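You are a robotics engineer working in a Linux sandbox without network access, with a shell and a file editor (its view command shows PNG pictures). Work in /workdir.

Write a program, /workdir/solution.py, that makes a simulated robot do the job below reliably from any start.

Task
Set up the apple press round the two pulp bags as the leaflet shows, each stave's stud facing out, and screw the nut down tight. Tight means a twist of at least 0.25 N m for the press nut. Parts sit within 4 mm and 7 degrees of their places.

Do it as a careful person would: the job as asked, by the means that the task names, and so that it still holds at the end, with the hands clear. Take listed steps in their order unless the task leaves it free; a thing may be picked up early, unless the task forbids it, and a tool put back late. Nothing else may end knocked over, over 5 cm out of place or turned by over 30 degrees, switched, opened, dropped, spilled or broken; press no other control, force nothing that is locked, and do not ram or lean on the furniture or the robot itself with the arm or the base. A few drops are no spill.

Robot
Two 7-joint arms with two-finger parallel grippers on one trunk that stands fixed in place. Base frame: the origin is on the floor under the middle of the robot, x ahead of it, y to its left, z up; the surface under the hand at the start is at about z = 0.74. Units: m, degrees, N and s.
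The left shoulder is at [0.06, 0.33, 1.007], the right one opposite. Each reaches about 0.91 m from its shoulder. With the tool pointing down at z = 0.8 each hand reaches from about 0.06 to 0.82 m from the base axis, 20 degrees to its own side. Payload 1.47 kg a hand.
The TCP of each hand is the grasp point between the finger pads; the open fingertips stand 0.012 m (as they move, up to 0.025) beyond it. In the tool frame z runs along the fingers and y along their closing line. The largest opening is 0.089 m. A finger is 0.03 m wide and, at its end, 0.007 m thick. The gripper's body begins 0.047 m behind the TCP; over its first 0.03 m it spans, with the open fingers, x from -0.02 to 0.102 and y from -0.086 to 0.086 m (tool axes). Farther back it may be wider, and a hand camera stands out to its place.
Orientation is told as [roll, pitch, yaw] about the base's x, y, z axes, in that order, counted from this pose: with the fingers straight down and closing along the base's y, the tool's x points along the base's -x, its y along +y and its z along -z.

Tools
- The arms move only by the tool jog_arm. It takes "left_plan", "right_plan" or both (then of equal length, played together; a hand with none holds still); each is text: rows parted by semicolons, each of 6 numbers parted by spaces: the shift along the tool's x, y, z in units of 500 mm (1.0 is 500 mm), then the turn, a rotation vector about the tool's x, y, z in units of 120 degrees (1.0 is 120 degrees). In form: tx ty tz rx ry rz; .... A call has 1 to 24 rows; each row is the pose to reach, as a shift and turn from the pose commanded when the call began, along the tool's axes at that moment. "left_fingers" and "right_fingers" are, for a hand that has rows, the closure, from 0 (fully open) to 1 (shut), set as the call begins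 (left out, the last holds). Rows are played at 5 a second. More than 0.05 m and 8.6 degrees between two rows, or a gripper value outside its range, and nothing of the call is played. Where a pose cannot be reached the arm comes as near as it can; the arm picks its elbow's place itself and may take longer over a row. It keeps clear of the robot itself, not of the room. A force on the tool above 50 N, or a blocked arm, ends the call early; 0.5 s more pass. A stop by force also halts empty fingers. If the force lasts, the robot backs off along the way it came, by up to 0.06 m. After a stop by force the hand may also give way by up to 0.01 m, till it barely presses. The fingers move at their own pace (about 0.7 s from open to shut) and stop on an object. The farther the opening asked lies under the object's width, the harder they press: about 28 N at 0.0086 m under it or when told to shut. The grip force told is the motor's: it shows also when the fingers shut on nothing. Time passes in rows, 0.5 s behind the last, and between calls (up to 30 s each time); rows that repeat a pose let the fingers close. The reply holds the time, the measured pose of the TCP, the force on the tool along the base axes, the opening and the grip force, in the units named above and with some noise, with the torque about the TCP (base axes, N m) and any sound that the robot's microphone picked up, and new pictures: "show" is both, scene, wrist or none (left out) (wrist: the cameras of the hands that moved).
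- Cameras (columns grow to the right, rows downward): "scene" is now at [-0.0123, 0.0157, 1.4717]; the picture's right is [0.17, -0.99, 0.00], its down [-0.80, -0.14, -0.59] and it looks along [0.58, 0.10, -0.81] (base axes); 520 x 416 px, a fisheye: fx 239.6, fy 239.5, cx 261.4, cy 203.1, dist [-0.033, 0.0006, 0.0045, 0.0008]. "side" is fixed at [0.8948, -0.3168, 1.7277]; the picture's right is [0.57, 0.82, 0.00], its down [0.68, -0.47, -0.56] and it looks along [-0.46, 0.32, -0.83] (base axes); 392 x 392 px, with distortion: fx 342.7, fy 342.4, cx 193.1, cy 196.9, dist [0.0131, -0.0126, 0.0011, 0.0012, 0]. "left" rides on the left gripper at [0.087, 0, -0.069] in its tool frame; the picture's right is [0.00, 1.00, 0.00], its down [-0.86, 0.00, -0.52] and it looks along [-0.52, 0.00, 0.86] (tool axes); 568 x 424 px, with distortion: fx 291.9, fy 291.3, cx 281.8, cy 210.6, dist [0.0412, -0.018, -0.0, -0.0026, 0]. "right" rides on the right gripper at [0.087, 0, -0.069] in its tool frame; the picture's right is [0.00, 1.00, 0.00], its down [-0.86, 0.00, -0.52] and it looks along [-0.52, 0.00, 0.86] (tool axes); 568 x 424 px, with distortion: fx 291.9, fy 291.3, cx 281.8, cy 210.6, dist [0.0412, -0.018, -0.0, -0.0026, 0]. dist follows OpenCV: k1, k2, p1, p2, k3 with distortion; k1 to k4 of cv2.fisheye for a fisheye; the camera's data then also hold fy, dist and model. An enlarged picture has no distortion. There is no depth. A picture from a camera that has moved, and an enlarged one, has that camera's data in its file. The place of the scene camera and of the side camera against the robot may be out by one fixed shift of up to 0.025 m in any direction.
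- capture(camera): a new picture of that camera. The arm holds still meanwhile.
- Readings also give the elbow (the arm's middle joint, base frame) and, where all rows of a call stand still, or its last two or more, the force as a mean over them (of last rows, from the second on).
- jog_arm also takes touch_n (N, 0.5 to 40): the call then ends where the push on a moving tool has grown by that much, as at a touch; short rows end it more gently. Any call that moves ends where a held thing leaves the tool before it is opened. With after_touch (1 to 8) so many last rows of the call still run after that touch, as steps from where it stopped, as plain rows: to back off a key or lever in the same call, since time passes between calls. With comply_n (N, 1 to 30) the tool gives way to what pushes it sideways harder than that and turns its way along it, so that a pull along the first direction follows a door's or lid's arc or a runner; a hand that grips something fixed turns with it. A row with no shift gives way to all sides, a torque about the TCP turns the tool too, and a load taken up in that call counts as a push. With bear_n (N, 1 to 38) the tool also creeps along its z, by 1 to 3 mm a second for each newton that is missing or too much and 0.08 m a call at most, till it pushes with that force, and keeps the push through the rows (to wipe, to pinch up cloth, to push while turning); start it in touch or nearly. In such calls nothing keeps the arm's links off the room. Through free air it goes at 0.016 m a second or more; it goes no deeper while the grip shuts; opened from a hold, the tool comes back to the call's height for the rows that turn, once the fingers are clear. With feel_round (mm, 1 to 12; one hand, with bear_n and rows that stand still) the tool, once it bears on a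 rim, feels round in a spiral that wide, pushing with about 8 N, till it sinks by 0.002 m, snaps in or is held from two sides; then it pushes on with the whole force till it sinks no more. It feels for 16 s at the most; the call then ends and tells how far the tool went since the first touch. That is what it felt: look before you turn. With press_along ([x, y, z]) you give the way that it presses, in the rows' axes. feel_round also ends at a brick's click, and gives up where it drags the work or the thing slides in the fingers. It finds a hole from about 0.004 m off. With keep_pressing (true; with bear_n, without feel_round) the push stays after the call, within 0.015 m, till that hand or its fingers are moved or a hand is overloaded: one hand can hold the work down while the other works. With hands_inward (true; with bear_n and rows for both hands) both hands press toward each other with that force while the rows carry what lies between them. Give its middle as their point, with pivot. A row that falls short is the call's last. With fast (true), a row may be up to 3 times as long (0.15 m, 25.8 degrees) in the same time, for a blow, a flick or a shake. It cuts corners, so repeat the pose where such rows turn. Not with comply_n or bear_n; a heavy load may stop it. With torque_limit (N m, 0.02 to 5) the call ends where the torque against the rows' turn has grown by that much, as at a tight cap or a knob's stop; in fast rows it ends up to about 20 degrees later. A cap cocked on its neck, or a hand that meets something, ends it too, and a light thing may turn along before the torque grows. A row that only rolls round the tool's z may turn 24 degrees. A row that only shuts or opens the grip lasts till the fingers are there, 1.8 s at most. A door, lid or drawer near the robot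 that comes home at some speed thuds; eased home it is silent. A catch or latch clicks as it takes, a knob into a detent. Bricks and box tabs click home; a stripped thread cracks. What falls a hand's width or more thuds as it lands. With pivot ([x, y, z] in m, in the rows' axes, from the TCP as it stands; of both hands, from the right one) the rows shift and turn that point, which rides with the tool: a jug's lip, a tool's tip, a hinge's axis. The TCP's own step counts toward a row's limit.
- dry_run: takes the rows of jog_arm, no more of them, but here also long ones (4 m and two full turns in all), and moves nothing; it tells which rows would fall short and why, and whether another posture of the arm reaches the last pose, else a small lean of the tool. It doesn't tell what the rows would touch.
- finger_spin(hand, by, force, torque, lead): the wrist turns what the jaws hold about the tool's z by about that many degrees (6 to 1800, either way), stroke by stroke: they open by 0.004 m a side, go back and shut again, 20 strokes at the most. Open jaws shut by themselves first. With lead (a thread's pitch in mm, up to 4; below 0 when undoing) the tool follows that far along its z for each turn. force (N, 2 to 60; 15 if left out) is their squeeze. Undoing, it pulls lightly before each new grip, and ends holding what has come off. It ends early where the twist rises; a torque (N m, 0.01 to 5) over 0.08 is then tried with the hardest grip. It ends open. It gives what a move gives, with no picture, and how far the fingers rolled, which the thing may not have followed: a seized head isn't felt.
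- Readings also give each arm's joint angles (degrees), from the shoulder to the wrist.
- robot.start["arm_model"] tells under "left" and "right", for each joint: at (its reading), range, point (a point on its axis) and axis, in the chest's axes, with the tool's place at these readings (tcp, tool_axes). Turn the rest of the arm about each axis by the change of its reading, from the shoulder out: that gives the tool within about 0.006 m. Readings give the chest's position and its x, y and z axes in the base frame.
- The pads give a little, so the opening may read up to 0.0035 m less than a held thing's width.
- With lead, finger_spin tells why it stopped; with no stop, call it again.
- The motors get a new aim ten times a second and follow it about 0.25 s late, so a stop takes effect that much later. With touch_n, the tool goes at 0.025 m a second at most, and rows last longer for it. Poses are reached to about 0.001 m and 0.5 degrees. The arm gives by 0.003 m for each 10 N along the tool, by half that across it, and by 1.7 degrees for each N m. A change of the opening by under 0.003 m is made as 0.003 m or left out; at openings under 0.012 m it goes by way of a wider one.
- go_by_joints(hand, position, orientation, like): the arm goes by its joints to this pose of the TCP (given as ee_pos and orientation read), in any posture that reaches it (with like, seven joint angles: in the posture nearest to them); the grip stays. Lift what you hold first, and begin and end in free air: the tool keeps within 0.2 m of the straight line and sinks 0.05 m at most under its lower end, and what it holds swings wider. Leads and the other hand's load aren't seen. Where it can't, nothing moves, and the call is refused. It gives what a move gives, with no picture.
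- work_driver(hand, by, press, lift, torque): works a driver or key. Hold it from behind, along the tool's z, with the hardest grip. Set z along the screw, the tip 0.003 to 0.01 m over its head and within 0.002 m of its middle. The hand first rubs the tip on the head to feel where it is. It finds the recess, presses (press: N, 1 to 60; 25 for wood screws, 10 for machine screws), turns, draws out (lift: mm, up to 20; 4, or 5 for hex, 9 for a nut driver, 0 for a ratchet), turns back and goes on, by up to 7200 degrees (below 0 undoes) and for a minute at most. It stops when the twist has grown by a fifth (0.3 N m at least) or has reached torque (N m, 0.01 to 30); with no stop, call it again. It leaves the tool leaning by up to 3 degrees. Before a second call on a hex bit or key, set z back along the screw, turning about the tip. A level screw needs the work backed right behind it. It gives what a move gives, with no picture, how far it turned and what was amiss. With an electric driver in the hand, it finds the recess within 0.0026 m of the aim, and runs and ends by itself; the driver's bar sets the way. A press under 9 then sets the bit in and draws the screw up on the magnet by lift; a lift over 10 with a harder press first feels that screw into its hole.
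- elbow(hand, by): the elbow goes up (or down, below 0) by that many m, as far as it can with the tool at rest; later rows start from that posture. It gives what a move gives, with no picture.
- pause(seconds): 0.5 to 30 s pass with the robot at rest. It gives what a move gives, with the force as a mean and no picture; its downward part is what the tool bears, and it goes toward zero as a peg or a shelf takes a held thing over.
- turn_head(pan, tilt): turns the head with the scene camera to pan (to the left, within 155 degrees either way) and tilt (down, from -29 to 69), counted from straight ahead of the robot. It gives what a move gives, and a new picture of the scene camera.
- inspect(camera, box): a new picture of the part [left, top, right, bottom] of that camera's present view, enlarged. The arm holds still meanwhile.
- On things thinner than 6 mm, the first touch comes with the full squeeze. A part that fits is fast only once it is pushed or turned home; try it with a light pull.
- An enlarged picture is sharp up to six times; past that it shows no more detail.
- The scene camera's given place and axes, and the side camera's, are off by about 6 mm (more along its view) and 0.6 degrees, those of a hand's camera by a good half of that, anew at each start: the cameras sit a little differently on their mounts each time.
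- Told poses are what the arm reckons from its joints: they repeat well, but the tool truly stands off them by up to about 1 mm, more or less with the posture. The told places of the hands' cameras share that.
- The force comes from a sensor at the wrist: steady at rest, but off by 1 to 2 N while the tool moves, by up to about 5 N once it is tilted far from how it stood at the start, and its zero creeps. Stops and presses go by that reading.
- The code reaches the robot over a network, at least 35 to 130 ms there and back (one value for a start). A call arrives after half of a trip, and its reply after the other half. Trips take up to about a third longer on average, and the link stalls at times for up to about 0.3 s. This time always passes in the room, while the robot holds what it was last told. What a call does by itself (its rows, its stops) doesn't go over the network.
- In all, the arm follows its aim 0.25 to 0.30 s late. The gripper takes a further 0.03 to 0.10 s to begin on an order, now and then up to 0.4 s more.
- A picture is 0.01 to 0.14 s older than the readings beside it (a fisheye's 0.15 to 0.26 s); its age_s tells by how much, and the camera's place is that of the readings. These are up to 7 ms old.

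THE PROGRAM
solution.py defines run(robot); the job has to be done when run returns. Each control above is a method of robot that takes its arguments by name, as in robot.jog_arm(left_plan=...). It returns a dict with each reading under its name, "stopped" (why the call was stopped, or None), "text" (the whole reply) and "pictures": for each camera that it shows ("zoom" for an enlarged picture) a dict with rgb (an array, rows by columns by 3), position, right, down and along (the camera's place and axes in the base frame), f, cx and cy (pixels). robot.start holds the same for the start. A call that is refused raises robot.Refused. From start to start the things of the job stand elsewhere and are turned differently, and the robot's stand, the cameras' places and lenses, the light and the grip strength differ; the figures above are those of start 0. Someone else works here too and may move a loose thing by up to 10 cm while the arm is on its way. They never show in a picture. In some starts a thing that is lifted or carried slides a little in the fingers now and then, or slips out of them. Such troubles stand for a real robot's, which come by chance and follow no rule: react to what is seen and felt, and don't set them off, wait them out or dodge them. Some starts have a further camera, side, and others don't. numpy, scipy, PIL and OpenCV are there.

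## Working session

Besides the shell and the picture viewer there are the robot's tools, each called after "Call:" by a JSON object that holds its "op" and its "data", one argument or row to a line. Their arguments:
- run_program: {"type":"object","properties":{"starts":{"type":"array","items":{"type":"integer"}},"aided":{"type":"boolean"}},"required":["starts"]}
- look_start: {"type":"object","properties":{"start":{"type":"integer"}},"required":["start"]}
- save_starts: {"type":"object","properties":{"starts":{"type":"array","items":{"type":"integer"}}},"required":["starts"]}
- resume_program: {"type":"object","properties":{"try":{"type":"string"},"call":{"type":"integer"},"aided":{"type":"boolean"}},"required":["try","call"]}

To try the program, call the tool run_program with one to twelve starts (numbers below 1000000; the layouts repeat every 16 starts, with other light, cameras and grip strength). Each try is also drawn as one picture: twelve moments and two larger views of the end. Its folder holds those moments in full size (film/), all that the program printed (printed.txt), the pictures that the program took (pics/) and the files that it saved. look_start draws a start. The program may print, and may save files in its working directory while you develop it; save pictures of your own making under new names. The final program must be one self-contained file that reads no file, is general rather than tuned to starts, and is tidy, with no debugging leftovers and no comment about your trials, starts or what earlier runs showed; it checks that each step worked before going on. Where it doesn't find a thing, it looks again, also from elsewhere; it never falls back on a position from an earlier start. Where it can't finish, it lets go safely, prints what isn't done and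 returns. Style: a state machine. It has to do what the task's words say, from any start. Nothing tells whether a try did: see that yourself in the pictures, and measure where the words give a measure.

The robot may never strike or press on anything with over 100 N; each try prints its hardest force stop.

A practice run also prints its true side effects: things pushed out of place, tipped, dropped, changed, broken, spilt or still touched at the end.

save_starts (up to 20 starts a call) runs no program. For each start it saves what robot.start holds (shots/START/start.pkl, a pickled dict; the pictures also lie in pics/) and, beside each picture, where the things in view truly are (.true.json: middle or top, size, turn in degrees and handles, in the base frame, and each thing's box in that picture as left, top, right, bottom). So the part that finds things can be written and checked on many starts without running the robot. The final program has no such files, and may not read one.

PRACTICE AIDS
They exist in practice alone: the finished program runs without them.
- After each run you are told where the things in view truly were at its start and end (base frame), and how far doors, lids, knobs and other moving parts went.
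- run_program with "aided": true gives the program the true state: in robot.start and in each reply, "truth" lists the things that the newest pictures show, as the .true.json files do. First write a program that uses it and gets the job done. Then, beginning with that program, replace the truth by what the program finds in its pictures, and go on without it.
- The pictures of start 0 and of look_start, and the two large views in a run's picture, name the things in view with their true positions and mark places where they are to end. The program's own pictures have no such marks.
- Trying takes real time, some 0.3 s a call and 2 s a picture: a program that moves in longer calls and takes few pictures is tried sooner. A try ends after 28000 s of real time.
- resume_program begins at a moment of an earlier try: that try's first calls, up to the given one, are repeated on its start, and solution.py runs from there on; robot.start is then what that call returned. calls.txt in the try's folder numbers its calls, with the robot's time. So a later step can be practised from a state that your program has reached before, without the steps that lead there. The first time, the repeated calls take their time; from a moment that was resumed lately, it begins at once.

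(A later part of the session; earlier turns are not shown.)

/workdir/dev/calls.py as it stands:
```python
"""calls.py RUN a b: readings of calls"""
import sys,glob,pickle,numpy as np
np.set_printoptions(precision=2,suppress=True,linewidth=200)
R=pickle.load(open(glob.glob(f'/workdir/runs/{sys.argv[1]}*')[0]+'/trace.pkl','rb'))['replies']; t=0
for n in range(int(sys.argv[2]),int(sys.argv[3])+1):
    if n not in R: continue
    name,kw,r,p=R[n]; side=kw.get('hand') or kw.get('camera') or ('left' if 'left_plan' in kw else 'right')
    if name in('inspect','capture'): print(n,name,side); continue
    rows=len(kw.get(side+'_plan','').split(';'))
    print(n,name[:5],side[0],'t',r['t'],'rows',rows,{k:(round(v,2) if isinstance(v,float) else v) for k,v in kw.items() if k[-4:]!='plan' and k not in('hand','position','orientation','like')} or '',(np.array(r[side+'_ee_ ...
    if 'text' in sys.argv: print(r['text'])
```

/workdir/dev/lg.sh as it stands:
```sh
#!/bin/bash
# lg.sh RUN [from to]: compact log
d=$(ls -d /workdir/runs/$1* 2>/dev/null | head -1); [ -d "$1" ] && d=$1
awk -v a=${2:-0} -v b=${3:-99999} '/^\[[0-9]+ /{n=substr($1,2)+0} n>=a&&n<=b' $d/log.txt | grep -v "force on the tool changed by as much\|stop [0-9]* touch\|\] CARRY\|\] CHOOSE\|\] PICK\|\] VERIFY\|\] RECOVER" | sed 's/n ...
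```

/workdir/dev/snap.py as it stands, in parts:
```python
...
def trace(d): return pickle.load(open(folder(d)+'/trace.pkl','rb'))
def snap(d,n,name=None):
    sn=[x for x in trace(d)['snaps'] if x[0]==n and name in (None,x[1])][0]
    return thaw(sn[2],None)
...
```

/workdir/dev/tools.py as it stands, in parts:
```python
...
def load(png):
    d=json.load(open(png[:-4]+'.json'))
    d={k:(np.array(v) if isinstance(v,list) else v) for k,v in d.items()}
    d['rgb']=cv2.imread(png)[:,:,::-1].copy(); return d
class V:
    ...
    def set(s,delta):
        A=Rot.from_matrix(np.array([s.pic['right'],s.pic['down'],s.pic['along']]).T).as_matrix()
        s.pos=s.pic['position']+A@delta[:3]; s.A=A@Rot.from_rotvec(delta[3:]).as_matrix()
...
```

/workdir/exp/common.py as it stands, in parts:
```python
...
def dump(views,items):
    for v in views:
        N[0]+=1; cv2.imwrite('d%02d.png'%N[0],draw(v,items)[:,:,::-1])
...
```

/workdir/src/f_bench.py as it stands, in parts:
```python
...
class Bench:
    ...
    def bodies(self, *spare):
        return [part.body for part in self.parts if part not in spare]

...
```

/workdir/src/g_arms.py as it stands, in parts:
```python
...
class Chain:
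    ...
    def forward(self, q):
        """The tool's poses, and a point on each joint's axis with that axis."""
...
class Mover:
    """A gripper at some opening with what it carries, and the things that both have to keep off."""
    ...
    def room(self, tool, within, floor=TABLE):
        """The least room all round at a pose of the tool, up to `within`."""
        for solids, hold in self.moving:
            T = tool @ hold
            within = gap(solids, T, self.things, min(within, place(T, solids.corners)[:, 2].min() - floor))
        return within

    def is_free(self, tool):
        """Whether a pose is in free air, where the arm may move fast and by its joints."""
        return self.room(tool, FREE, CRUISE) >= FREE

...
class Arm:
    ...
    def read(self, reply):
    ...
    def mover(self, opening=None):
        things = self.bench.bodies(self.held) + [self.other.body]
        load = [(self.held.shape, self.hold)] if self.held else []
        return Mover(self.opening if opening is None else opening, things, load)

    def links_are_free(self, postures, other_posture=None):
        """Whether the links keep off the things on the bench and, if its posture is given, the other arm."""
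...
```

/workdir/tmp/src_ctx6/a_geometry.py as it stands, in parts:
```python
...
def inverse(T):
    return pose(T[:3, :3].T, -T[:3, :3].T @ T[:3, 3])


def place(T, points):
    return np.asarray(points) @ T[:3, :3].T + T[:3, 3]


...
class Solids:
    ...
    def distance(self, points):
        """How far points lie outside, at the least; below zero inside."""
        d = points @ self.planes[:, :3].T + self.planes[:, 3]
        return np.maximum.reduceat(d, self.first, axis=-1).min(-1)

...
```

View /workdir/tmp/a.png

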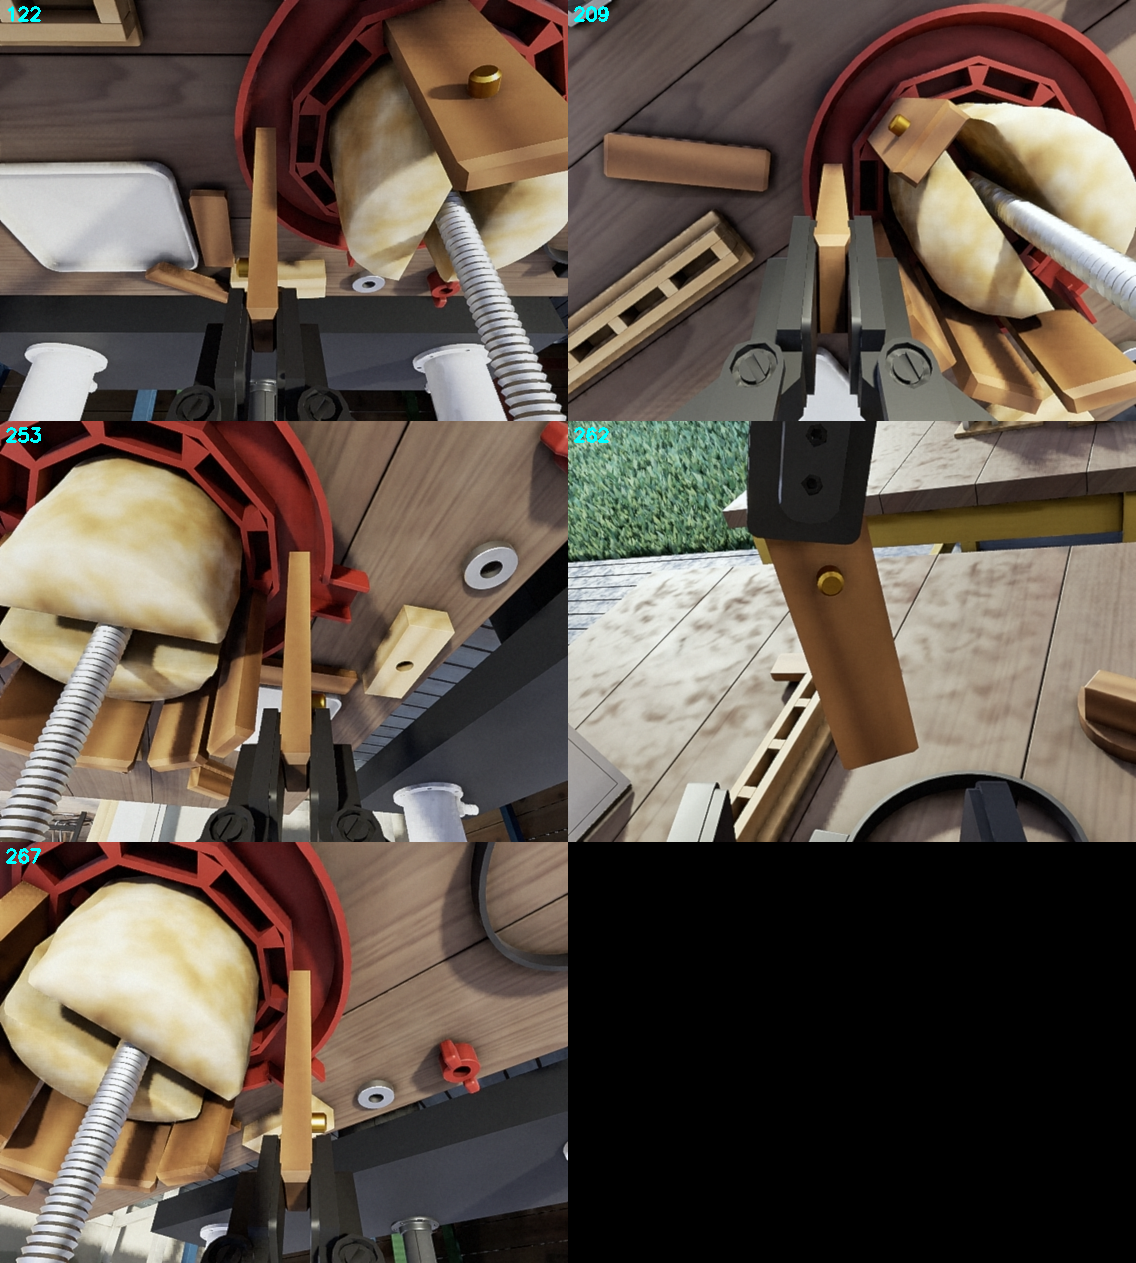

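```bash
cd /workdir && cat > tmp/t.py <<'E'
exec(open('/workdir/dev/snap.py').read())
R=trace('029_start1')['replies']
last=None
for n in sorted(k for k in R if isinstance(k,int)):
    t=R[n][2].get('truth')
    if t and 100<n<330:
        b=[x for x in t if 'bag' in x['name']]
        s=[x for x in t if x['name']=='stave' and abs(x['centre'][2]-.832)<.004]
        line=str([(np.array(x['centre'][:2])*1000).round().tolist() for x in b])+str([(np.array(x['centre'][:2])*1000).round().tolist() for x in s][:3])
        if line!=last: print(n,R[n][0],line)
        last=line
print(R[253][2]['truth'][:3])
E
python3 tmp/t.py | cut -c1-250 | tail -40; cat runs/029_start1*/printed.txt | tail -30
```

```text
101 jog_arm [[534.0, -130.0], [535.0, -70.0]][[597.0, -81.0]]
142 jog_arm [[534.0, -130.0], [535.0, -70.0]][[497.0, -47.0], [597.0, -81.0]]
143 jog_arm [[534.0, -130.0], [535.0, -70.0]][[496.0, -47.0], [597.0, -81.0]]
168 jog_arm [[534.0, -130.0], [535.0, -70.0]][[496.0, -47.0], [597.0, -81.0], [536.0, -34.0]]
169 jog_arm [[534.0, -130.0], [535.0, -70.0]][[496.0, -47.0], [597.0, -81.0], [535.0, -35.0]]
186 jog_arm [[534.0, -130.0], [535.0, -70.0]][[496.0, -48.0], [597.0, -81.0], [535.0, -35.0]]
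225 jog_arm [[534.0, -130.0], [535.0, -70.0]][[496.0, -48.0], [597.0, -81.0], [574.0, -46.0]]
226 jog_arm [[534.0, -130.0], [535.0, -70.0]][[496.0, -48.0], [597.0, -81.0], [573.0, -47.0]]
261 go_by_joints [[532.0, -139.0], [531.0, -79.0]][[492.0, -58.0], [593.0, -86.0], [566.0, -57.0]]
268 jog_arm [[533.0, -136.0], [531.0, -79.0]][[492.0, -58.0], [593.0, -86.0], [566.0, -57.0]]
[{'name': 'pulp bag', 'centre': [0.534, -0.13, 0.816], 'size': [0.039, 0.099, 0.08], 'yaw': -88.0, 'tilt': 0, 'foot_top_z': [0.776, 0.856]}, {'name': 'half plate', 'centre': [0.463, 0.322, 0.761], 'size': [0.045, 0.106, 0.042], 'yaw': 53.0, 'tilt': 0
SEAT: the right arm has no clear way
SEAT: the stave stopped 24 mm over its seat
SEAT: the stave stopped 12 mm over its seat
SEAT: the stave stopped 14 mm over its seat
SEAT: the stave stopped 16 mm over its seat
SEAT: the stave stopped 16 mm over its seat
SEAT: the stave stopped 17 mm over its seat
SEAT: the stave stopped 17 mm over its seat
SEAT: the press base is not where it was
SEAT: the stave stopped 16 mm over its seat
SEAT: the stave stopped 16 mm over its seat
SEAT: the stave stopped 16 mm over its seat
SEAT: the press base is not where it was
SEAT: the stave stopped 16 mm over its seat
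SEAT: the stave stopped 16 mm over its seat
SEAT: the stave stopped 16 mm over its seat
Not done: 5 x stave not set, 1 x hoop not set, 2 x half plate not set, 1 x bridge not set, 1 x washer not set, 1 x nut not set, nut not tight.
```

```bash
cd /workdir && python3 dev/calls.py 029_start1 256 270 | cut -c1-220; python3 - <<'E'
exec(open('/workdir/dev/snap.py').read())
R=trace('029_start1')['replies']
for n in range(255,270):
    t=R[n][2].get('truth') or []
    print(n,R[n][0],[ (x['centre'],x['yaw'],x['tilt']) for x in t if 'bag' in x['name']], R[n][2].get('stopped'))
print(R[260][2]['text'][:900]); print(R[261][2]['text'][:900])
E
ls runs/029_start1*; ls runs/029_start1*/film
```

```text
256 jog_a r t 493.1 rows 5  [ 480.  -122.8  921.4] [  0.1 -22.3 108.1] F [-0.2 -0.1 -0.4] M [ 0.02 -0.02 -0.01] w 0.01 
257 pause r t 494.1 rows 1 {'seconds': 0.5} [ 479.9 -122.9  921.2] [  0.2 -22.3 108.1] F [-0.1 -0.1 -0.4] M [ 0.03 -0.01 -0.01] w 0.01 
258 jog_a r t 496.7 rows 10  [ 480.  -123.  1041.1] [  0.1 -22.3 108.1] F [ 0.1 -0.1 -0.5] M [0.03 0.03 0.  ] w 0.01 
259 go_by r t 499.0 rows 1  [ 431.2 -293.3 1011.4] [ -0.2 -22.2  29.9] F [-0.3  0.2 -0.6] M [-0.04 -0.04 -0.01] w 0.01 
260 go_by l t 501.0 rows 1  [ 614.6  308.5 1100.9] [-32.   42.8 134.5] F [-1.  -1.5 -2.9] M [ 0.12 -0.41  0.15] w 0.044 
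261 go_by l t 503.4 rows 1  [ 389.7 -181.3  962.9] [-65.6  74.5  46.4] F [-3.3 -2.3 -0.4] M [-0.02 -0.03  0.58] w 0.044 
262 inspect left
263 go_by l t 506.4 rows 1  [ 508.6 -144.2 1084.8] [-31.6  41.2  83. ] F [-1.7 -2.  -0.9] M [ 0.12 -0.19  0.3 ] w 0.044 
264 go_by l t 508.4 rows 1  [ 320.   511.7 1066.5] [   6.3   30.6 -177.2] F [-0.1 -0.8 -2. ] M [ 0.08 -0.15  0.07] w 0.044 
265 go_by r t 511.2 rows 1  [ 490.6 -170.6  985.8] [ -0.2 -21.7 144. ] F [-0.1  0.  -0.1] M [ 0.   -0.02  0.  ] w 0.01 
266 jog_a r t 513.4 rows 8  [ 490.9 -172.   925. ] [ -0.3 -21.1 144. ] F [ 0.1 -0.3 -0.4] M [0.05 0.02 0.  ] w 0.01 
267 inspect right
268 jog_a r t 515.2 rows 6  [ 503.7 -153.   925.6] [  0.1 -22.1 144.3] F [-0.3 -0.5 -0.5] M [0.03 0.05 0.  ] w 0.01 
269 jog_a r t 516.8 rows 10 {'touch_n': 5} [ 503.3 -152.7  913.2] [  0.1 -22.1 144.3] F [0. 0. 0.] M [0.   0.01 0.01] w 0.01 stopped in row 5 (right hand): the force on the tool changed
270 jog_a r t 518.4 rows 5  [ 503.1 -152.9  925.2] [  0.1 -22.1 143.8] F [ 0.  -0.3 -0.6] M [ 0.06  0.02 -0.02] w 0.01 
255 jog_arm [([0.534, -0.13, 0.816], -88.0, 0), ([0.535, -0.07, 0.816], 89.0, 0)] stopped in row 6 (right hand): the force on the tool changed by as much as was asked; the commanded pose now lies on the row's line, as far along as the tool got
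256 jog_arm [([0.534, -0.13, 0.816], -88.0, 0), ([0.535, -0.07, 0.816], 89.0, 0)] None
257 pause [([0.534, -0.13, 0.816], -88.0, 0), ([0.535, -0.07, 0.816], 89.0, 0)] None
258 jog_arm [([0.534, -0.13, 0.816], -88.0, 0), ([0.535, -0.07, 0.816], 89.0, 0)] None
259 go_by_joints [([0.534, -0.13, 0.816], -88.0, 0), ([0.535, -0.07, 0.816], 89.0, 0)] None
260 go_by_joints [([0.534, -0.13, 0.816], -88.0, 0), ([0.535, -0.07, 0.816], 89.0, 0)] None
261 go_by_joints [([0.532, -0.139, 0.816], -85.0, 0), ([0.531, -0.079, 0.816], 91.0, 0)] None
262 inspect [([0.532, -0.139, 0.816], -85.0, 0), ([0.531, -0.079, 0.816], 91.0, 0)] None
263 go_by_joints [([0.532, -0.139, 0.816], -85.0, 0), ([0.531, -0.079, 0.816], 91.0, 0)] None
264 go_by_joints [([0.532, -0.139, 0.816], -85.0, 0), ([0.531, -0.079, 0.816], 91.0, 0)] None
265 go_by_joints [([0.532, -0.139, 0.816], -85.0, 0), ([0.531, -0.079, 0.816], 91.0, 0)] None
266 jog_arm [([0.532, -0.139, 0.816], -85.0, 0), ([0.531, -0.079, 0.816], 91.0, 0)] None
267 inspect [([0.532, -0.139, 0.816], -85.0, 0), ([0.531, -0.079, 0.816], 91.0, 0)] None
268 jog_arm [([0.533, -0.136, 0.816], -87.0, 0), ([0.531, -0.079, 0.816], 91.0, 0)] None
269 jog_arm [([0.533, -0.136, 0.816], -87.0, 0), ([0.531, -0.079, 0.816], 91.0, 0)] stopped in row 5 (right hand): the force on the tool changed by as much as was asked; the commanded pose now lies on the row's line, as far along as the tool got
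t: 501.0
left_ee_pos: [0.6146, 0.3085, 1.1009]
left_orientation: [-32.0, 42.8, 134.5]
left_contact_force: [-1.0, -1.5, -2.9]
left_moment: [0.12, -0.41, 0.15]
left_opening: 0.044
left_gripper_force: 0.1
left_joint angles: [6.2, -13.9, -4.0, 134.7, -1.0, 7.6, -30.0]
left_elbow: [0.0408, 0.3359, 1.3041]
right_ee_pos: [0.4314, -0.2934, 1.0116]
right_orientation: [-0.1, -22.2, 30.0]
right_contact_force: [-0.5, -0.1, -0.4]
right_moment: [0.0, -0.06, 0.0]
right_opening: 0.01
right_gripper_force: 25.8
right_joint angles: [-2.7, -35.5, 2.9, 147.8, 16.5, 49.3, 141.2]
right_elbow: [-0.0668, -0.3211, 1.2761]
chest position: [0.0002, -0.0003, 1.007]
chest axes: [[1.0, -0.0002, 0.0], [0.0002, 1.0, 0.0001], [0.0, -0.0001, 1.0]]
head pan, tilt: [-24.9, 64.6]
t: 503.4
left_ee_pos: [0.3897, -0.1813, 0.9629]
left_orientation: [-65.6, 74.5, 46.4]
left_contact_force: [-3.3, -2.3, -0.4]
left_moment: [-0.02, -0.03, 0.58]
left_opening: 0.044
left_gripper_force: 0.1
left_joint angles: [-6.1, 61.8, 69.3, 136.8, -8.1, -58.6, -68.0]
left_elbow: [0.3308, 0.3101, 1.1289]
right_ee_pos: [0.4315, -0.2929, 1.0116]
right_orientation: [-0.2, -22.2, 30.0]
right_contact_force: [0.0, 0.0, -0.5]
right_moment: [0.0, -0.01, 0.01]
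right_opening: 0.01
right_gripper_force: 25.8
right_joint angles: [-2.7, -35.5, 2.9, 147.8, 16.5, 49.3, 141.2]
right_elbow: [-0.0668, -0.3211, 1.2761]
chest position: [0.0001, -0.0002, 1.007]
chest axes: [[1.0, 0.0, 0.0], [0.0, 1.0, 0.0], [0.0, 0.0, 1.0]]
head pan, tilt: [-24.9, 64.6]
calls.txt
film
film.png
log.txt
pics
printed.txt
solution.py
trace.pkl
00_0s.png
01_35s.png
02_62s.png
03_120s.png
04_151s.png
05_214s.png
06_267s.png
07_368s.png
08_462s.png
09_647s.png
10_758s.png
11_871s.png
```

```bash
cd /workdir && cat > tmp/t.py <<'E'
exec(open('/workdir/dev/snap.py').read())
d='029_start1'
R=trace(d)['replies']
job=snap(d,258,'inspect')
L=job.arms[0]
print(R[261][1])
q0=np.radians(R[260][2]['left_joint angles']); q1=np.radians(R[261][2]['left_joint angles'])
print(np.degrees(q0),np.degrees(q1))
B=job.bench
things=B.bodies(job.arms[1].held)
for s in np.linspace(0,1,21):
    q=q0+(q1-q0)*s
    T=L.chain.forward(q[None])[0][0]
    bones=L.chain.bones(q[None])[0]
    r=Mover(0.044,things).room(T,0.1)
    ds=np.array([np.min(sol.distance(place(inverse(U),bones))) for sol,U in things])
    k=ds.argmin(); sol,U=things[k]; i=sol.distance(place(inverse(U),bones)).argmin()
    print(round(s,2),(T[:3,3]*1000).round(),T[:3,2],round(r*1000),round(ds.min()*1000),i,(bones[i]*1000).round())
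print(L.chain.forward(q1[None])[1][0]*1000)
E
python3 tmp/t.py
```

```text
{'hand': 'left', 'position': [0.3894869660379444, -0.18126343854369373, 0.9625456807766128], 'orientation': [-65.48864837629925, 74.68707094474449, 46.49637036980132], 'like': [46.54928615513779, 32.412218656486914, 3.0220798025696127, 133.0966751127877, -19.07726821263107, -69.42426144018847, -10.80479022567626]}
[  6.2 -13.9  -4.  134.7  -1.    7.6 -30. ] [ -6.1  61.8  69.3 136.8  -8.1 -58.6 -68. ]
0.0 [ 615.  308. 1101.] [ 0.78 -0.04 -0.62] 100 252 0 [  60.  330. 1007.]
0.05 [ 623.  277. 1077.] [ 0.77 -0.07 -0.63] 100 252 0 [  60.  330. 1007.]
0.1 [ 628.  244. 1052.] [ 0.76 -0.11 -0.64] 100 252 0 [  60.  330. 1007.]
0.15 [ 630.  212. 1027.] [ 0.75 -0.15 -0.64] 100 252 0 [  60.  330. 1007.]
0.2 [ 629.  179. 1001.] [ 0.73 -0.2  -0.65] 100 234 17 [ 519.  209. 1099.]
0.25 [623. 147. 976.] [ 0.71 -0.25 -0.66] 100 209 17 [ 517.  184. 1075.]
0.3 [615. 114. 953.] [ 0.69 -0.3  -0.66] 91 186 17 [ 512.  159. 1052.]
0.35 [603.  82. 931.] [ 0.66 -0.36 -0.66] 67 169 17 [ 504.  136. 1030.]
0.4 [589.  51. 912.] [ 0.63 -0.42 -0.66] 39 154 17 [ 495.  113. 1010.]
0.45 [572.  21. 896.] [ 0.6  -0.48 -0.65] 16 142 17 [483.  92. 993.]
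0.5 [553.  -9. 883.] [ 0.56 -0.54 -0.63] -4 125 17 [469.  72. 977.]
0.55 [533. -36. 874.] [ 0.53 -0.59 -0.61] -7 105 17 [454.  52. 965.]
0.6 [513. -63. 869.] [ 0.49 -0.65 -0.58] -11 93 17 [439.  35. 955.]
0.65 [492. -87. 868.] [ 0.46 -0.7  -0.54] -5 89 17 [423.  19. 949.]
0.7 [ 471. -109.  871.] [ 0.43 -0.75 -0.49] -3 94 17 [406.   4. 945.]
0.75 [ 452. -129.  879.] [ 0.41 -0.8  -0.44] 4 93 17 [391.  -9. 945.]
0.8 [ 434. -146.  890.] [ 0.39 -0.84 -0.38] 16 91 17 [376. -20. 947.]
0.85 [ 418. -160.  904.] [ 0.37 -0.87 -0.32] 29 97 17 [362. -29. 952.]
0.9 [ 405. -171.  921.] [ 0.37 -0.89 -0.25] 42 111 17 [350. -37. 959.]
0.95 [ 396. -178.  941.] [ 0.37 -0.91 -0.18] 54 123 17 [340. -42. 968.]
1.0 [ 389. -182.  963.] [ 0.38 -0.92 -0.11] 63 133 17 [331. -44. 979.]
[[  60.23  329.78 1007.  ]
 [  60.23  329.78 1007.  ]
 [ 317.03  357.06 1145.48]
 [ 330.94  309.18 1129.03]
 [ 235.73   25.31  945.46]
 [ 235.73   25.31  945.46]
 [ 331.4   -44.49  979.3 ]]
```

```bash
cd /workdir && W=170 dev/lg.sh 029_start2 | awk '/no clear way/&&!s{s=NR} {a[NR]=$0} END{for(i=s-16;i<s+40;i++)print a[i]}'
```

```text
[153 t=306,73] HAND_OVER HandOver r stave at [619 -88 866] tip [375 174 954] z [0.45 0.79 -0.42]
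 load stave q 0.793 n 94 [8.7 -0. -1.6 -0.1 0.8 0.8]
 stud True flip 0 [0.74 0. nan 0.03]
 ease [-0.1 -0.2 -0.3 -0.2 -0.1 -0.3] [0.3 -0.1 0.5]
 grip 9.9 [-0.4 -0.5 0.7] [-0.3 0.1 -0.8]
[162 t=325,74] SEAT Placing l stave at [390 199 943] tip [490 62 894] z [-0.36 -0. -0.93] o0.02 seat 2
 load stave q 0.871 n 83 [-0.1 -0.6 0.8 -0.2 0.3 -0. ]
 press press base q 0.891 n 192 [0.4 -1. -0.2 -0. -0. -0.1]
 feel True [-1.7 0.5 -4.2 -0.1 -0.3 0. ] [0.1 -0.6 0.7] [0.01 -0.04 -0.01]
 seated stave True q 0.82 n 81 [1. -0. -0. -0.2 0.1 0.4]
[172 t=342,76] LOOK Pick l stave at [609 145 752] tip [-20 0 2] z [0.22 0.06 -0.97] o0.039 way 3
 stud False flip 0 [nan nan 0.09 0.06]
 refit stave True q 0.905 c 0.976 n 87 [-0.3 1.5 -0.3 0.1 0.8 1.9]
 ease [0.1 0.2 0.1 -0.1 0. -0. ] [-0.2 0.1 0. ]
 grip 29.9 [-0.1 -0.3 0.4] [-0.1 -0.2 -0.4]
[179 t=354,80] HAND_OVER HandOver l stave at [608 143 872] tip [403 185 959] z [-0.79 0.31 -0.53]
 SETBACK the right arm has no clear way
[182 t=362,84] HAND_OVER HandOver l stave at [383 190 949] tip [403 198 956] z [-0.84 -0.34 -0.42]
 load stave q 0.871 n 102 [1.7 -0.1 0.4 -0.1 -0.9 0.2]
 stud True flip 0 [0.78 0.06 nan -0.01]
 ease [-0.2 -0.2 -0.1 -0.1 -0.3 -0.1] [-0.2 0. 0.1]
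 grip 9.9 [-0.1 0.8 -0.1] [0.5 -1. 0.4]
[190 t=380,84] SEAT Placing r stave at [381 187 949] tip [454 53 893] z [-0.3 -0.21 -0.93] o0.02 seat 3
 load stave q 0.874 n 76 [0.2 -1.3 0.9 -0.3 -0.2 0.2]
 press press base q 0.82 n 180 [-0. 1. -0.1 -0. 0. 0.1]
 feel True [-1.8 0.1 -5.2 -0.2 0. -0.1] [0.6 0.1 1.3] [0. -0.1 0. ]
 seated stave True q 0.896 n 80 [0.8 0.2 0.1 -0.8 0.2 0.2]
[200 t=397,86] LOOK Pick r stave at [620 -196 746] tip [-20 0 2] z [0.07 0.16 -0.98] o0.039 way 2
 stud False flip 0 [nan nan 0.08 0.13]
 refit stave True q 0.907 c 0.973 n 88 [-1.7 0.1 0.3 0.1 0.3 -2.4]
 ease [0.4 0.3 -0.8 0.1 0.3 0.3] [-0.2 0. 0.1]
 grip 29.9 [-0.3 0.1 -0.1] [0. 0.2 0.4]
[207 t=411,90] HAND_OVER HandOver r stave at [620 -196 868] tip [405 -185 960] z [-0.79 -0.31 -0.53]
 load stave q 0.885 n 104 [2.7 0.1 -1. 0.1 -0.8 -0.4]
 stud True flip 0 [0.75 0.02 nan 0.08]
 ease [-0.1 -0.1 0. -0. 0.2 0.1] [-0.2 0.3 0.5]
 grip 9.9 [-0.3 0.2 0.6] [0.3 0.6 1. ]
[216 t=430,90] SEAT Placing l stave at [381 -191 947] tip [425 15 893] z [0.11 0.34 -0.93] o0.02 seat 4
 SETBACK the right arm has no clear way
[217 t=434,92] SEAT Placing l stave at [381 -191 947] tip [425 15 893] z [0.11 0.34 -0.93] o0.02 seat 4
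 SETBACK the right arm has no clear way
[218 t=437,94] SEAT Placing l stave at [381 -191 947] tip [425 15 893] z [0.11 0.34 -0.93] o0.02 seat 4
 SETBACK the right arm has no clear way
[219 t=441,97] SEAT Placing l stave at [381 -191 947] tip [425 15 893] z [0.11 0.34 -0.93] o0.02 seat 4
 SETBACK the right arm has no clear way
[220 t=444,99] SEAT Placing l stave at [381 -191 947] tip [425 15 893] z [0.11 0.34 -0.93] o0.02 seat 4
 SETBACK the right arm has no clear way
[221 t=447,101] SET_DOWN 
 SETBACK the right arm has no clear way
[222 t=460,113] SEAT Placing l stave at [381 -191 947] tip [425 15 893] z [0.11 0.34 -0.93] o0.02 seat 4
 SETBACK the right arm has no clear way
[223 t=464,115] SEAT Placing l stave at [381 -191 947] tip [425 15 893] z [0.11 0.34 -0.93] o0.02 seat 4
 SETBACK the right arm has no clear way
[224 t=467,117] SEAT Placing l stave at [381 -191 947] tip [425 15 893] z [0.11 0.34 -0.93] o0.02 seat 4
 SETBACK the right arm has no clear way
[225 t=470,120] SET_DOWN 
```

```bash
cd /workdir && cat > tmp/t.py <<'E'
exec(open('/workdir/dev/snap.py').read())
rows=[];seen=set()
for f in sorted(glob.glob('runs/*/trace.pkl')):
    try: tr=pickle.load(open(f,'rb'))
    except Exception as e: continue
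    R=tr['replies']
    ks=sorted(k for k in R if isinstance(k,int))
    for n in ks:
        if R[n][0]=='go_by_joints' and 'like' in R[n][1]:
            kw=R[n][1]; s=kw['hand']; m=n-1
            while m in R and 'left_opening' not in R[m][2]: m-=1
            if m not in R: continue
            o='left' if s=='right' else 'right'
            key=tuple(np.round(kw['like'],2))
            if key in seen: continue
            seen.add(key)
            rows.append((f.split('/')[1],n,s,np.array(R[m][2][s+'_joint angles']),np.array(kw['like']),np.array(R[n][2][s+'_joint angles']),np.array(R[m][2][o+'_joint angles']),R[n][2]['t']-R[m][2]['t']))
    for k in R:
        if not isinstance(k,int): print(f.split('/')[1],k,[x[1][:80] for x in R[k]][:2])
pickle.dump(rows,open('tmp/swings.pkl','wb'))
dev=np.array([abs(r[4]-r[5]).max() for r in rows])
print(len(rows),np.histogram(dev,[0,1,2,4,8,15,30,60,400])[0])
for r,d in zip(rows,dev):
    if d>6: print(r[0][:12],r[1],r[2][0],r[3].round().astype(int),r[4].round().astype(int),r[5].round().astype(int),round(r[7],1))
E
python3 tmp/t.py | cut -c1-200 | head -90
```

```text
012_start3 ('refused', 31) ['it found no way there; nothing moved', 'it found no way there; nothing moved']
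012_start3 ('refused', 190) ['it found no way there; nothing moved']
012_start3 ('refused', 193) ['it found no way there; nothing moved', 'it found no way there; nothing moved']
014_start0 ('refused', 12) ['it found no way there; nothing moved']
014_start5 ('refused', 11) ['it found no way there; nothing moved', 'it found no way there; nothing moved']
014_start5 ('refused', 292) ['it found no way there; nothing moved']
016_start0 ('refused', 495) ['row 1 steps farther than a row can; nothing moved']
029_start1 ('refused', 118) ['it found no way there; nothing moved']
951 [416 223 168 115  21   2   2   4]
012_start0 31 l [   7    8    0  108   38   76 -116] [ 38   2   3 113 -11  85  14] [ 30   2  11 114 -11  85  14] 3.6
012_start0 32 l [ 30   2  11 114 -11  85  14] [ 69   4   6 130 -61  75 147] [ 62   4  12 130 -61  75 147] 3.5
012_start0 215 l [20 13  0 97 -4 80 17] [  7  -4  -2 135   6  50  69] [ 13  -4  -9 135   5  50  70] 2.0
012_start3 12 r [   3    7   -1  108   36   80 -120] [ 34  -2   3 118 -12  86  12] [ 24  -2  14 118 -12  86  11] 3.6
012_start3 79 l [  47   15    9   97  -24   58 -113] [  21    1    4  111  -13   61 -117] [  28    1   -2  111  -13   61 -118] 1.6
012_start3 86 l [  -6   -7    0  139   -5   46 -117] [  42   -2   12  125  -19   29 -140] [  25   -2   28  125  -18   28 -141] 4.5
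012_start3 171 l [-31 -50 -15 148  14  62 -46] [  28   -1   -3  138  -23  -23 -118] [  17   -1    8  137  -23  -23 -118] 2.8
012_start3 172 l [  17   -1    8  137  -23  -23 -118] [  55   26   -4  138  -23  -66 -152] [  84   32  -37  136  -25  -71 -136] 2.2
012_start3 220 l [ 20  -7   2 119  20  82 -18] [ 28  -3   3 105  20  81  46] [ 22  -3   9 104  20  81  46] 2.2
012_start3 221 l [ 22  -3   9 104  20  81  46] [ 38   3   4 108  22  62 105] [ 27   3  15 108  21  62 105] 2.0
012_start3 230 l [ 53  19   9  93   2  39 104] [ 60  39   5 126   5 -70  -4] [118  76 -73 127   2 -66  68] 4.1
012_start3 241 r [-18   2   2 110  16  79  12] [ -8   1  -1 122   5  37 -12] [-14   1   5 122   5  37 -12] 1.7
012_start3 251 r [  1  -7   2 125 -20  43  13] [-22   1  -2 115  29  54 -34] [ -9   1 -15 115  29  54 -34] 1.9
012_start3 270 r [ 10   4   4 107 -16  60  17] [-12   4  -1 108  22  61 -16] [ -6   4  -7 108  22  61 -17] 1.7
012_start3 346 l [ 40   4   8 112  10  46 -30] [ 20   4   1 127  16  45  64] [ 28   4  -7 127  17  45  64] 2.7
012_start3 352 l [ 28   5  -6 125  15  47  66] [ 46   4  -4 109   2  41  39] [ 37   4   5 109   1  40  40] 2.7
012_start3 353 l [ 37   4   5 109   1  40  40] [ 71  21  -9 117   0  -9   4] [ 72  21 -11 117  -9  -9  13] 1.9
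012_start3 497 r [  2  -8  -1 140   0  48  -6] [ 26   5   3  94  -1  82 -41] [ 16   5  13  93  -1  82 -40] 2.4
012_start3 513 l [-31 -50 -15 148  14  62 -46] [ 58  -1   6 122 -46  49  93] [ 50  -1  13 122 -46  49  93] 3.6
012_start3 562 l [ 63  38  -2  58 -25  88  59] [ 40  -4   5 122  -9  38  54] [ 46  -4  -2 122  -9  38  54] 2.3
012_start3 570 l [ 41   3   9 109 -13  61 100] [ 61   2   5 117 -46  54  92] [ 50   2  16 117 -46  54  92] 1.5
012_start3 594 l [-31 -50 -15 148  14  62 -46] [ 67   5   5 116 -52  61  99] [ 58   5  14 116 -53  62 100] 3.9
012_start3 601 r [-34 -49 -13 148  17  63 -49] [ 28   4   4 108  14  61 -64] [ 22   4  10 108  14  61 -64] 3.0
012_start3 652 l [-31 -51 -15 148  14  62 -46] [ 68   2   6 120 -55  60 104] [ 61   2  13 119 -55  60 104] 3.7
012_start3 664 l [ 46   6   6 103 -21  66 107] [ 59   1   6 120 -46  52  92] [ 52   1  13 119 -46  52  92] 1.3
013_start3 531 l [-31 -51 -15 148  14  62 -46] [ 58  -1   6 122 -46  49  93] [ 51  -1  13 122 -46  49  93] 3.8
013_start3 535 l [48 32  1 64 -7 79 18] [ 34   2   3 111   5  48  40] [ 40   2  -3 111   6  48  40] 2.0
014_start0 31 l [   9    8   -2  108   38   77 -116] [ 38   2   3 114 -11  86  14] [ 31   2  10 113 -11  86  14] 3.6
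014_start0 76 l [   8    8   -1  107   37   77 -116] [ 38   2   3 112 -11  86  14] [ 31   2  11 112 -11  86  14] 3.6
014_start0 191 r [  9   4   6 107  17  97 -22] [ 45   2   7 109 -11  69 -86] [ 38   2  14 109 -11  69 -86] 2.3
014_start0 219 l [ 44 -11   5 123  -2  70  14] [ 19   0   1 107  17  85  52] [ 28   1  -8 106  17  86  53] 1.7
014_start0 245 r [  9   4   6 107  17  97 -21] [ 43  -4   3 118  13  47 148] [ 30  -4  16 118  14  47 147] 4.2
014_start0 337 r [-15 -30   0 160  -4  44  32] [ 15 -11  45 149  41 -12 -16] [ 15 -12  44 150  34 -11 -10] 5.5
014_start0 346 r [ 55  14   6 146   3 -44  -3] [ 27 -10   7 142   4  -5 -13] [ 26 -10   8 142  12  -5 -19] 1.9
014_start0 482 l [ 42   3   8 107  -1  70 -46] [ 55   5  10 125  -1  50 -86] [ 48   5  18 125  -2  50 -85] 1.7
014_start5 31 l [   1    8   -1  108   36   80 -121] [ 33  -2   4 119 -13  85  11] [ 22  -2  14 118 -12  85  11] 3.5
014_start5 174 r [ 58  31   5  66  -7 104  -9] [ -4  -1   2 132  -6  49 -89] [  3  -1  -4 132  -6  50 -88] 2.3
014_start5 234 r [  46    2   13  130  -10   44 -122] [ 16   4   2 116  29  85 -95] [ 22   4  -5 116  30  85 -96] 2.5
014_start5 253 l [ 36  20   7  84   2 113   8] [-16  -1  -3 132  -3  44  46] [ -8  -1 -11 133  -3  44  46] 2.2
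014_start5 445 l [ 39 -14   2 125   2  69   4] [ 26   2   2 110   0  68   8] [ 32   2  -4 110   0  68   8] 1.1
014_start5 493 l [ 48   7  -1 102   0  71  22] [ 26   2   2 109   0  69  29] [ 38   2  -9 109   0  70  29] 1.3
015_start0 483 l [ 41   2   8 108   0  69 -47] [ 55   5  10 125  -1  50 -86] [ 47   5  18 125  -2  50 -85] 1.6
016_start0 482 l [ 41   3   8 107  -1  70 -46] [ 55   5  10 125  -1  50 -86] [ 47   5  18 125  -2  50 -85] 1.8
018_start0 482 l [ 40   3   9 108   0  69 -56] [ 55   5  10 125  -1  50 -86] [ 47   5  18 125  -2  50 -85] 1.4
019_start0 481 l [ 29   7   4 101   0  72  -7] [ 43   4   6 106   0  71 -47] [ 35   4  14 106  -1  71 -46] 1.7
029_start1 13 r [ 27   4   7 110 -15  84  11] [ 59  -1   6 136 -67  68 145] [ 44  -1  22 136 -66  68 145] 3.4
029_start1 23 r [ 10 -26  -9 148  20  13 -17] [-31   7  -2  97  23  64 -38] [-25   7  -9  97  24  64 -39] 2.0
029_start1 131 l [ -4   0  -3 126 -25  -5  18] [ 11  44   8 118 -77 -78  77] [126 -92 -96 141   6   3 -42] 4.1
029_start1 132 l [126 -92 -96 141   6   3 -42] [ 28  50   5 104 -64 -73  83] [151 -95 -92 127  16  -8 -50] 1.3
029_start1 135 l [ 152 -101  -91  142   13  -25  -52] [ 59 -71 -53 137  18  27 -50] [ 14 -34 -34 131  74  63 -86] 4.2
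029_start1 240 l [  7  39   4  80  38 117  51] [ 41  -3   4 129  11  39   9] [ 32  -3  13 128  12  39   9] 2.8
029_start1 261 l [  6 -14  -4 135  -1   8 -30] [ 47  32   3 133 -19 -69 -11] [ -6  62  69 137  -8 -59 -68] 2.4
029_start1 334 r [ 15  -9   3 122   2  68  21] [ 35  -1   4 109 -20  81 -65] [ 26  -1  12 109 -20  81 -65] 2.5
029_start1 394 r [-14   2  -4 114  22  92  37] [ 13   2   1 101  -5 100 -11] [  2   2  13 101  -5 100 -10] 2.0
029_start2 66 l [ 20 -11   0 132   4  69  18] [ 36   5   3 102   1  83   8] [ 29   5  10 102   0  83   9] 24.0
```

```bash
cd /workdir && cat > tmp/t.py <<'E'
exec(open('/workdir/dev/snap.py').read())
rows=pickle.load(open('tmp/swings.pkl','rb'))
job=snap('029_start2',216,'seat'); L,Rr=job.arms
print(np.degrees(L.chain.low),np.degrees(L.chain.high)); print(np.degrees(Rr.chain.low),np.degrees(Rr.chain.high))
for r in sorted(rows,key=lambda r:r[4][5])[:28]:
    ch=(L if r[2]=='left' else Rr).chain
    p=ch.forward(np.radians(r[4])[None])[1][0]
    print(r[0][:11],r[1],r[2][0],r[4].round().astype(int),round(abs(r[4]-r[5]).max()),(p[3]*1000).round(),(p[5]*1000).round())
print('----')
for a in job.arms: print(a.side,np.degrees(a.joints).round(),(a.tool[:3,3]*1000).round(),a.tool[:3,2], (a.chain.forward(a.joints[None])[1][0][[3,5,6]]*1000).round().tolist())
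m=Rr.mover(); print('room',m.room(Rr.tool,0.1),m.is_free(Rr.tool),Rr.links_are_free(Rr.joints[None],L.joints),Rr.links_are_free(Rr.joints[None]),L.links_are_free(L.joints[None],Rr.joints))
bones=Rr.chain.bones(Rr.joints[None])[0]; others=L.chain.bones(L.joints[None])[0]
hands=np.vstack([Rr.tool[:3,3]-0.08*Rr.tool[:3,2],bones]); D=np.linalg.norm(hands[:,None]-others,axis=2); print(D.min(),np.unravel_index(D.argmin(),D.shape))
E
python3 tmp/t.py | cut -c1-200
```

```text
[-175. -116. -175.   -3. -175.  -95. -175.] [175. 118. 175. 181. 175. 178. 175.]
[-175. -116. -175.   -3. -175.  -95. -175.] [175. 118. 175. 181. 175. 178. 175.]
029_start1 131 l [ 11  44   8 118 -77 -78  77] 136 [ 295.  278. 1182.] [461. 197. 884.]
029_start1 132 l [ 28  50   5 104 -64 -73  83] 144 [ 285.  206. 1157.] [468.  76. 886.]
029_start1 217 r [ 11  19   3 150 -62 -73  45] 1 [ 202. -300. 1267.] [ 336. -262.  944.]
012_start3 230 l [ 60  39   5 126   5 -70  -4] 78 [ 168.  131. 1200.] [224. -21. 888.]
029_start1 261 l [ 47  32   3 133 -19 -69 -11] 66 [ 196.  182. 1226.] [295.  55. 914.]
012_start3 172 l [  55   26   -4  138  -23  -66 -152] 33 [ 165.  190. 1248.] [279.  65. 940.]
029_start1 410 l [  52   25   -2  135  -19  -59 -151] 0 [ 168.  196. 1250.] [292.  55. 953.]
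012_start3 208 r [ 42  10   3 156 -13 -54 -10] 0 [ 132. -260. 1287.] [ 240. -145.  974.]
012_start3 238 l [ 86  -7 -58 169  29 -50 -15] 5 [ 104.  343. 1301.] [233. 234. 994.]
014_start5 260 l [ 42   6   5 155 -13 -50  -9] 2 [ 117.  273. 1294.] [242. 136. 995.]
012_start3 117 r [ 37   7   6 156 -21 -48   6] 2 [ 126. -275. 1292.] [ 255. -152.  990.]
014_start5 101 l [ 38   6   5 156 -21 -48   6] 1 [ 123.  276. 1293.] [253. 152. 991.]
012_start3 325 r [ 36   6   6 156 -22 -48   7] 0 [ 122. -278. 1293.] [ 254. -155.  992.]
012_start0 87 l [ 45  11   5 149 -12 -45   3] 4 [ 133.  250. 1284.] [251. 100. 989.]
014_start0 235 l [ 45  11   5 148 -12 -45   3] 2 [ 134.  249. 1284.] [252.  99. 989.]
014_start0 181 l [ 45  11   5 148 -13 -45   4] 4 [ 134.  250. 1284.] [253. 100. 990.]
014_start0 338 r [ 57  25   4 134   2 -43  -3] 1 [ 149. -185. 1251.] [238.  -7. 962.]
029_start2 103 r [ 51  17   5 140  -5 -42   1] 0 [ 140. -223. 1273.] [250. -48. 989.]
029_start2 128 l [ 52  17   5 140  -4 -42   0] 0 [ 139.  222. 1273.] [248.  47. 989.]
029_start2 155 r [ 51  16   5 140  -5 -42   1] 0 [ 140. -224. 1273.] [250. -49. 990.]
012_start3 174 l [  80    6  -10  144   10  -41 -145] 1 [  83.  250. 1293.] [ 168.   26. 1036.]
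014_start0 133 r [ 38   7   4 144 -40 -41 -47] 4 [ 125. -274. 1292.] [ 299. -116. 1031.]
029_start1 216 r [  0 -17  -1 170 -42 -39  20] 2 [  25. -331. 1303.] [ 251. -335. 1034.]
029_start1 219 r [  0 -17  -1 170 -41 -39  19] 1 [  26. -331. 1303.] [ 250. -336. 1033.]
014_start0 367 r [ 57  22   4 131   3 -39  -3] 1 [ 142. -194. 1259.] [243.   5. 988.]
014_start5 296 r [ 43  12   5 137 -34 -37 -49] 1 [ 139. -251. 1283.] [ 299.  -67. 1031.]
029_start1 87 l [ 36  17   6 129 -44 -36 -43] 1 [ 167.  245. 1271.] [ 353.   68. 1032.]
012_start3 384 l [ 63  27   2 121   9 -34  -6] 1 [ 140.  168. 1244.] [240. -55. 992.]
----
left [ 51.   0.   8. 125. -23.  24.  -8.] [ 360. -153.  990.] [ 0.4  -0.37 -0.84] [[88.0, 284.0, 1300.0], [252.0, 5.0, 1163.0], [299.0, -98.0, 1115.0]]
right [ 23.  44.  -1.  57.   1. 137.  52.] [ 452. -166.  992.] [-0.79 -0.32 -0.53] [[284.0, -236.0, 1179.0], [609.0, -104.0, 1188.0], [570.0, -119.0, 1072.0]]
room 0.03096362636781785 True False True False
0.13844726138739247 (np.int64(5), np.int64(17))
```

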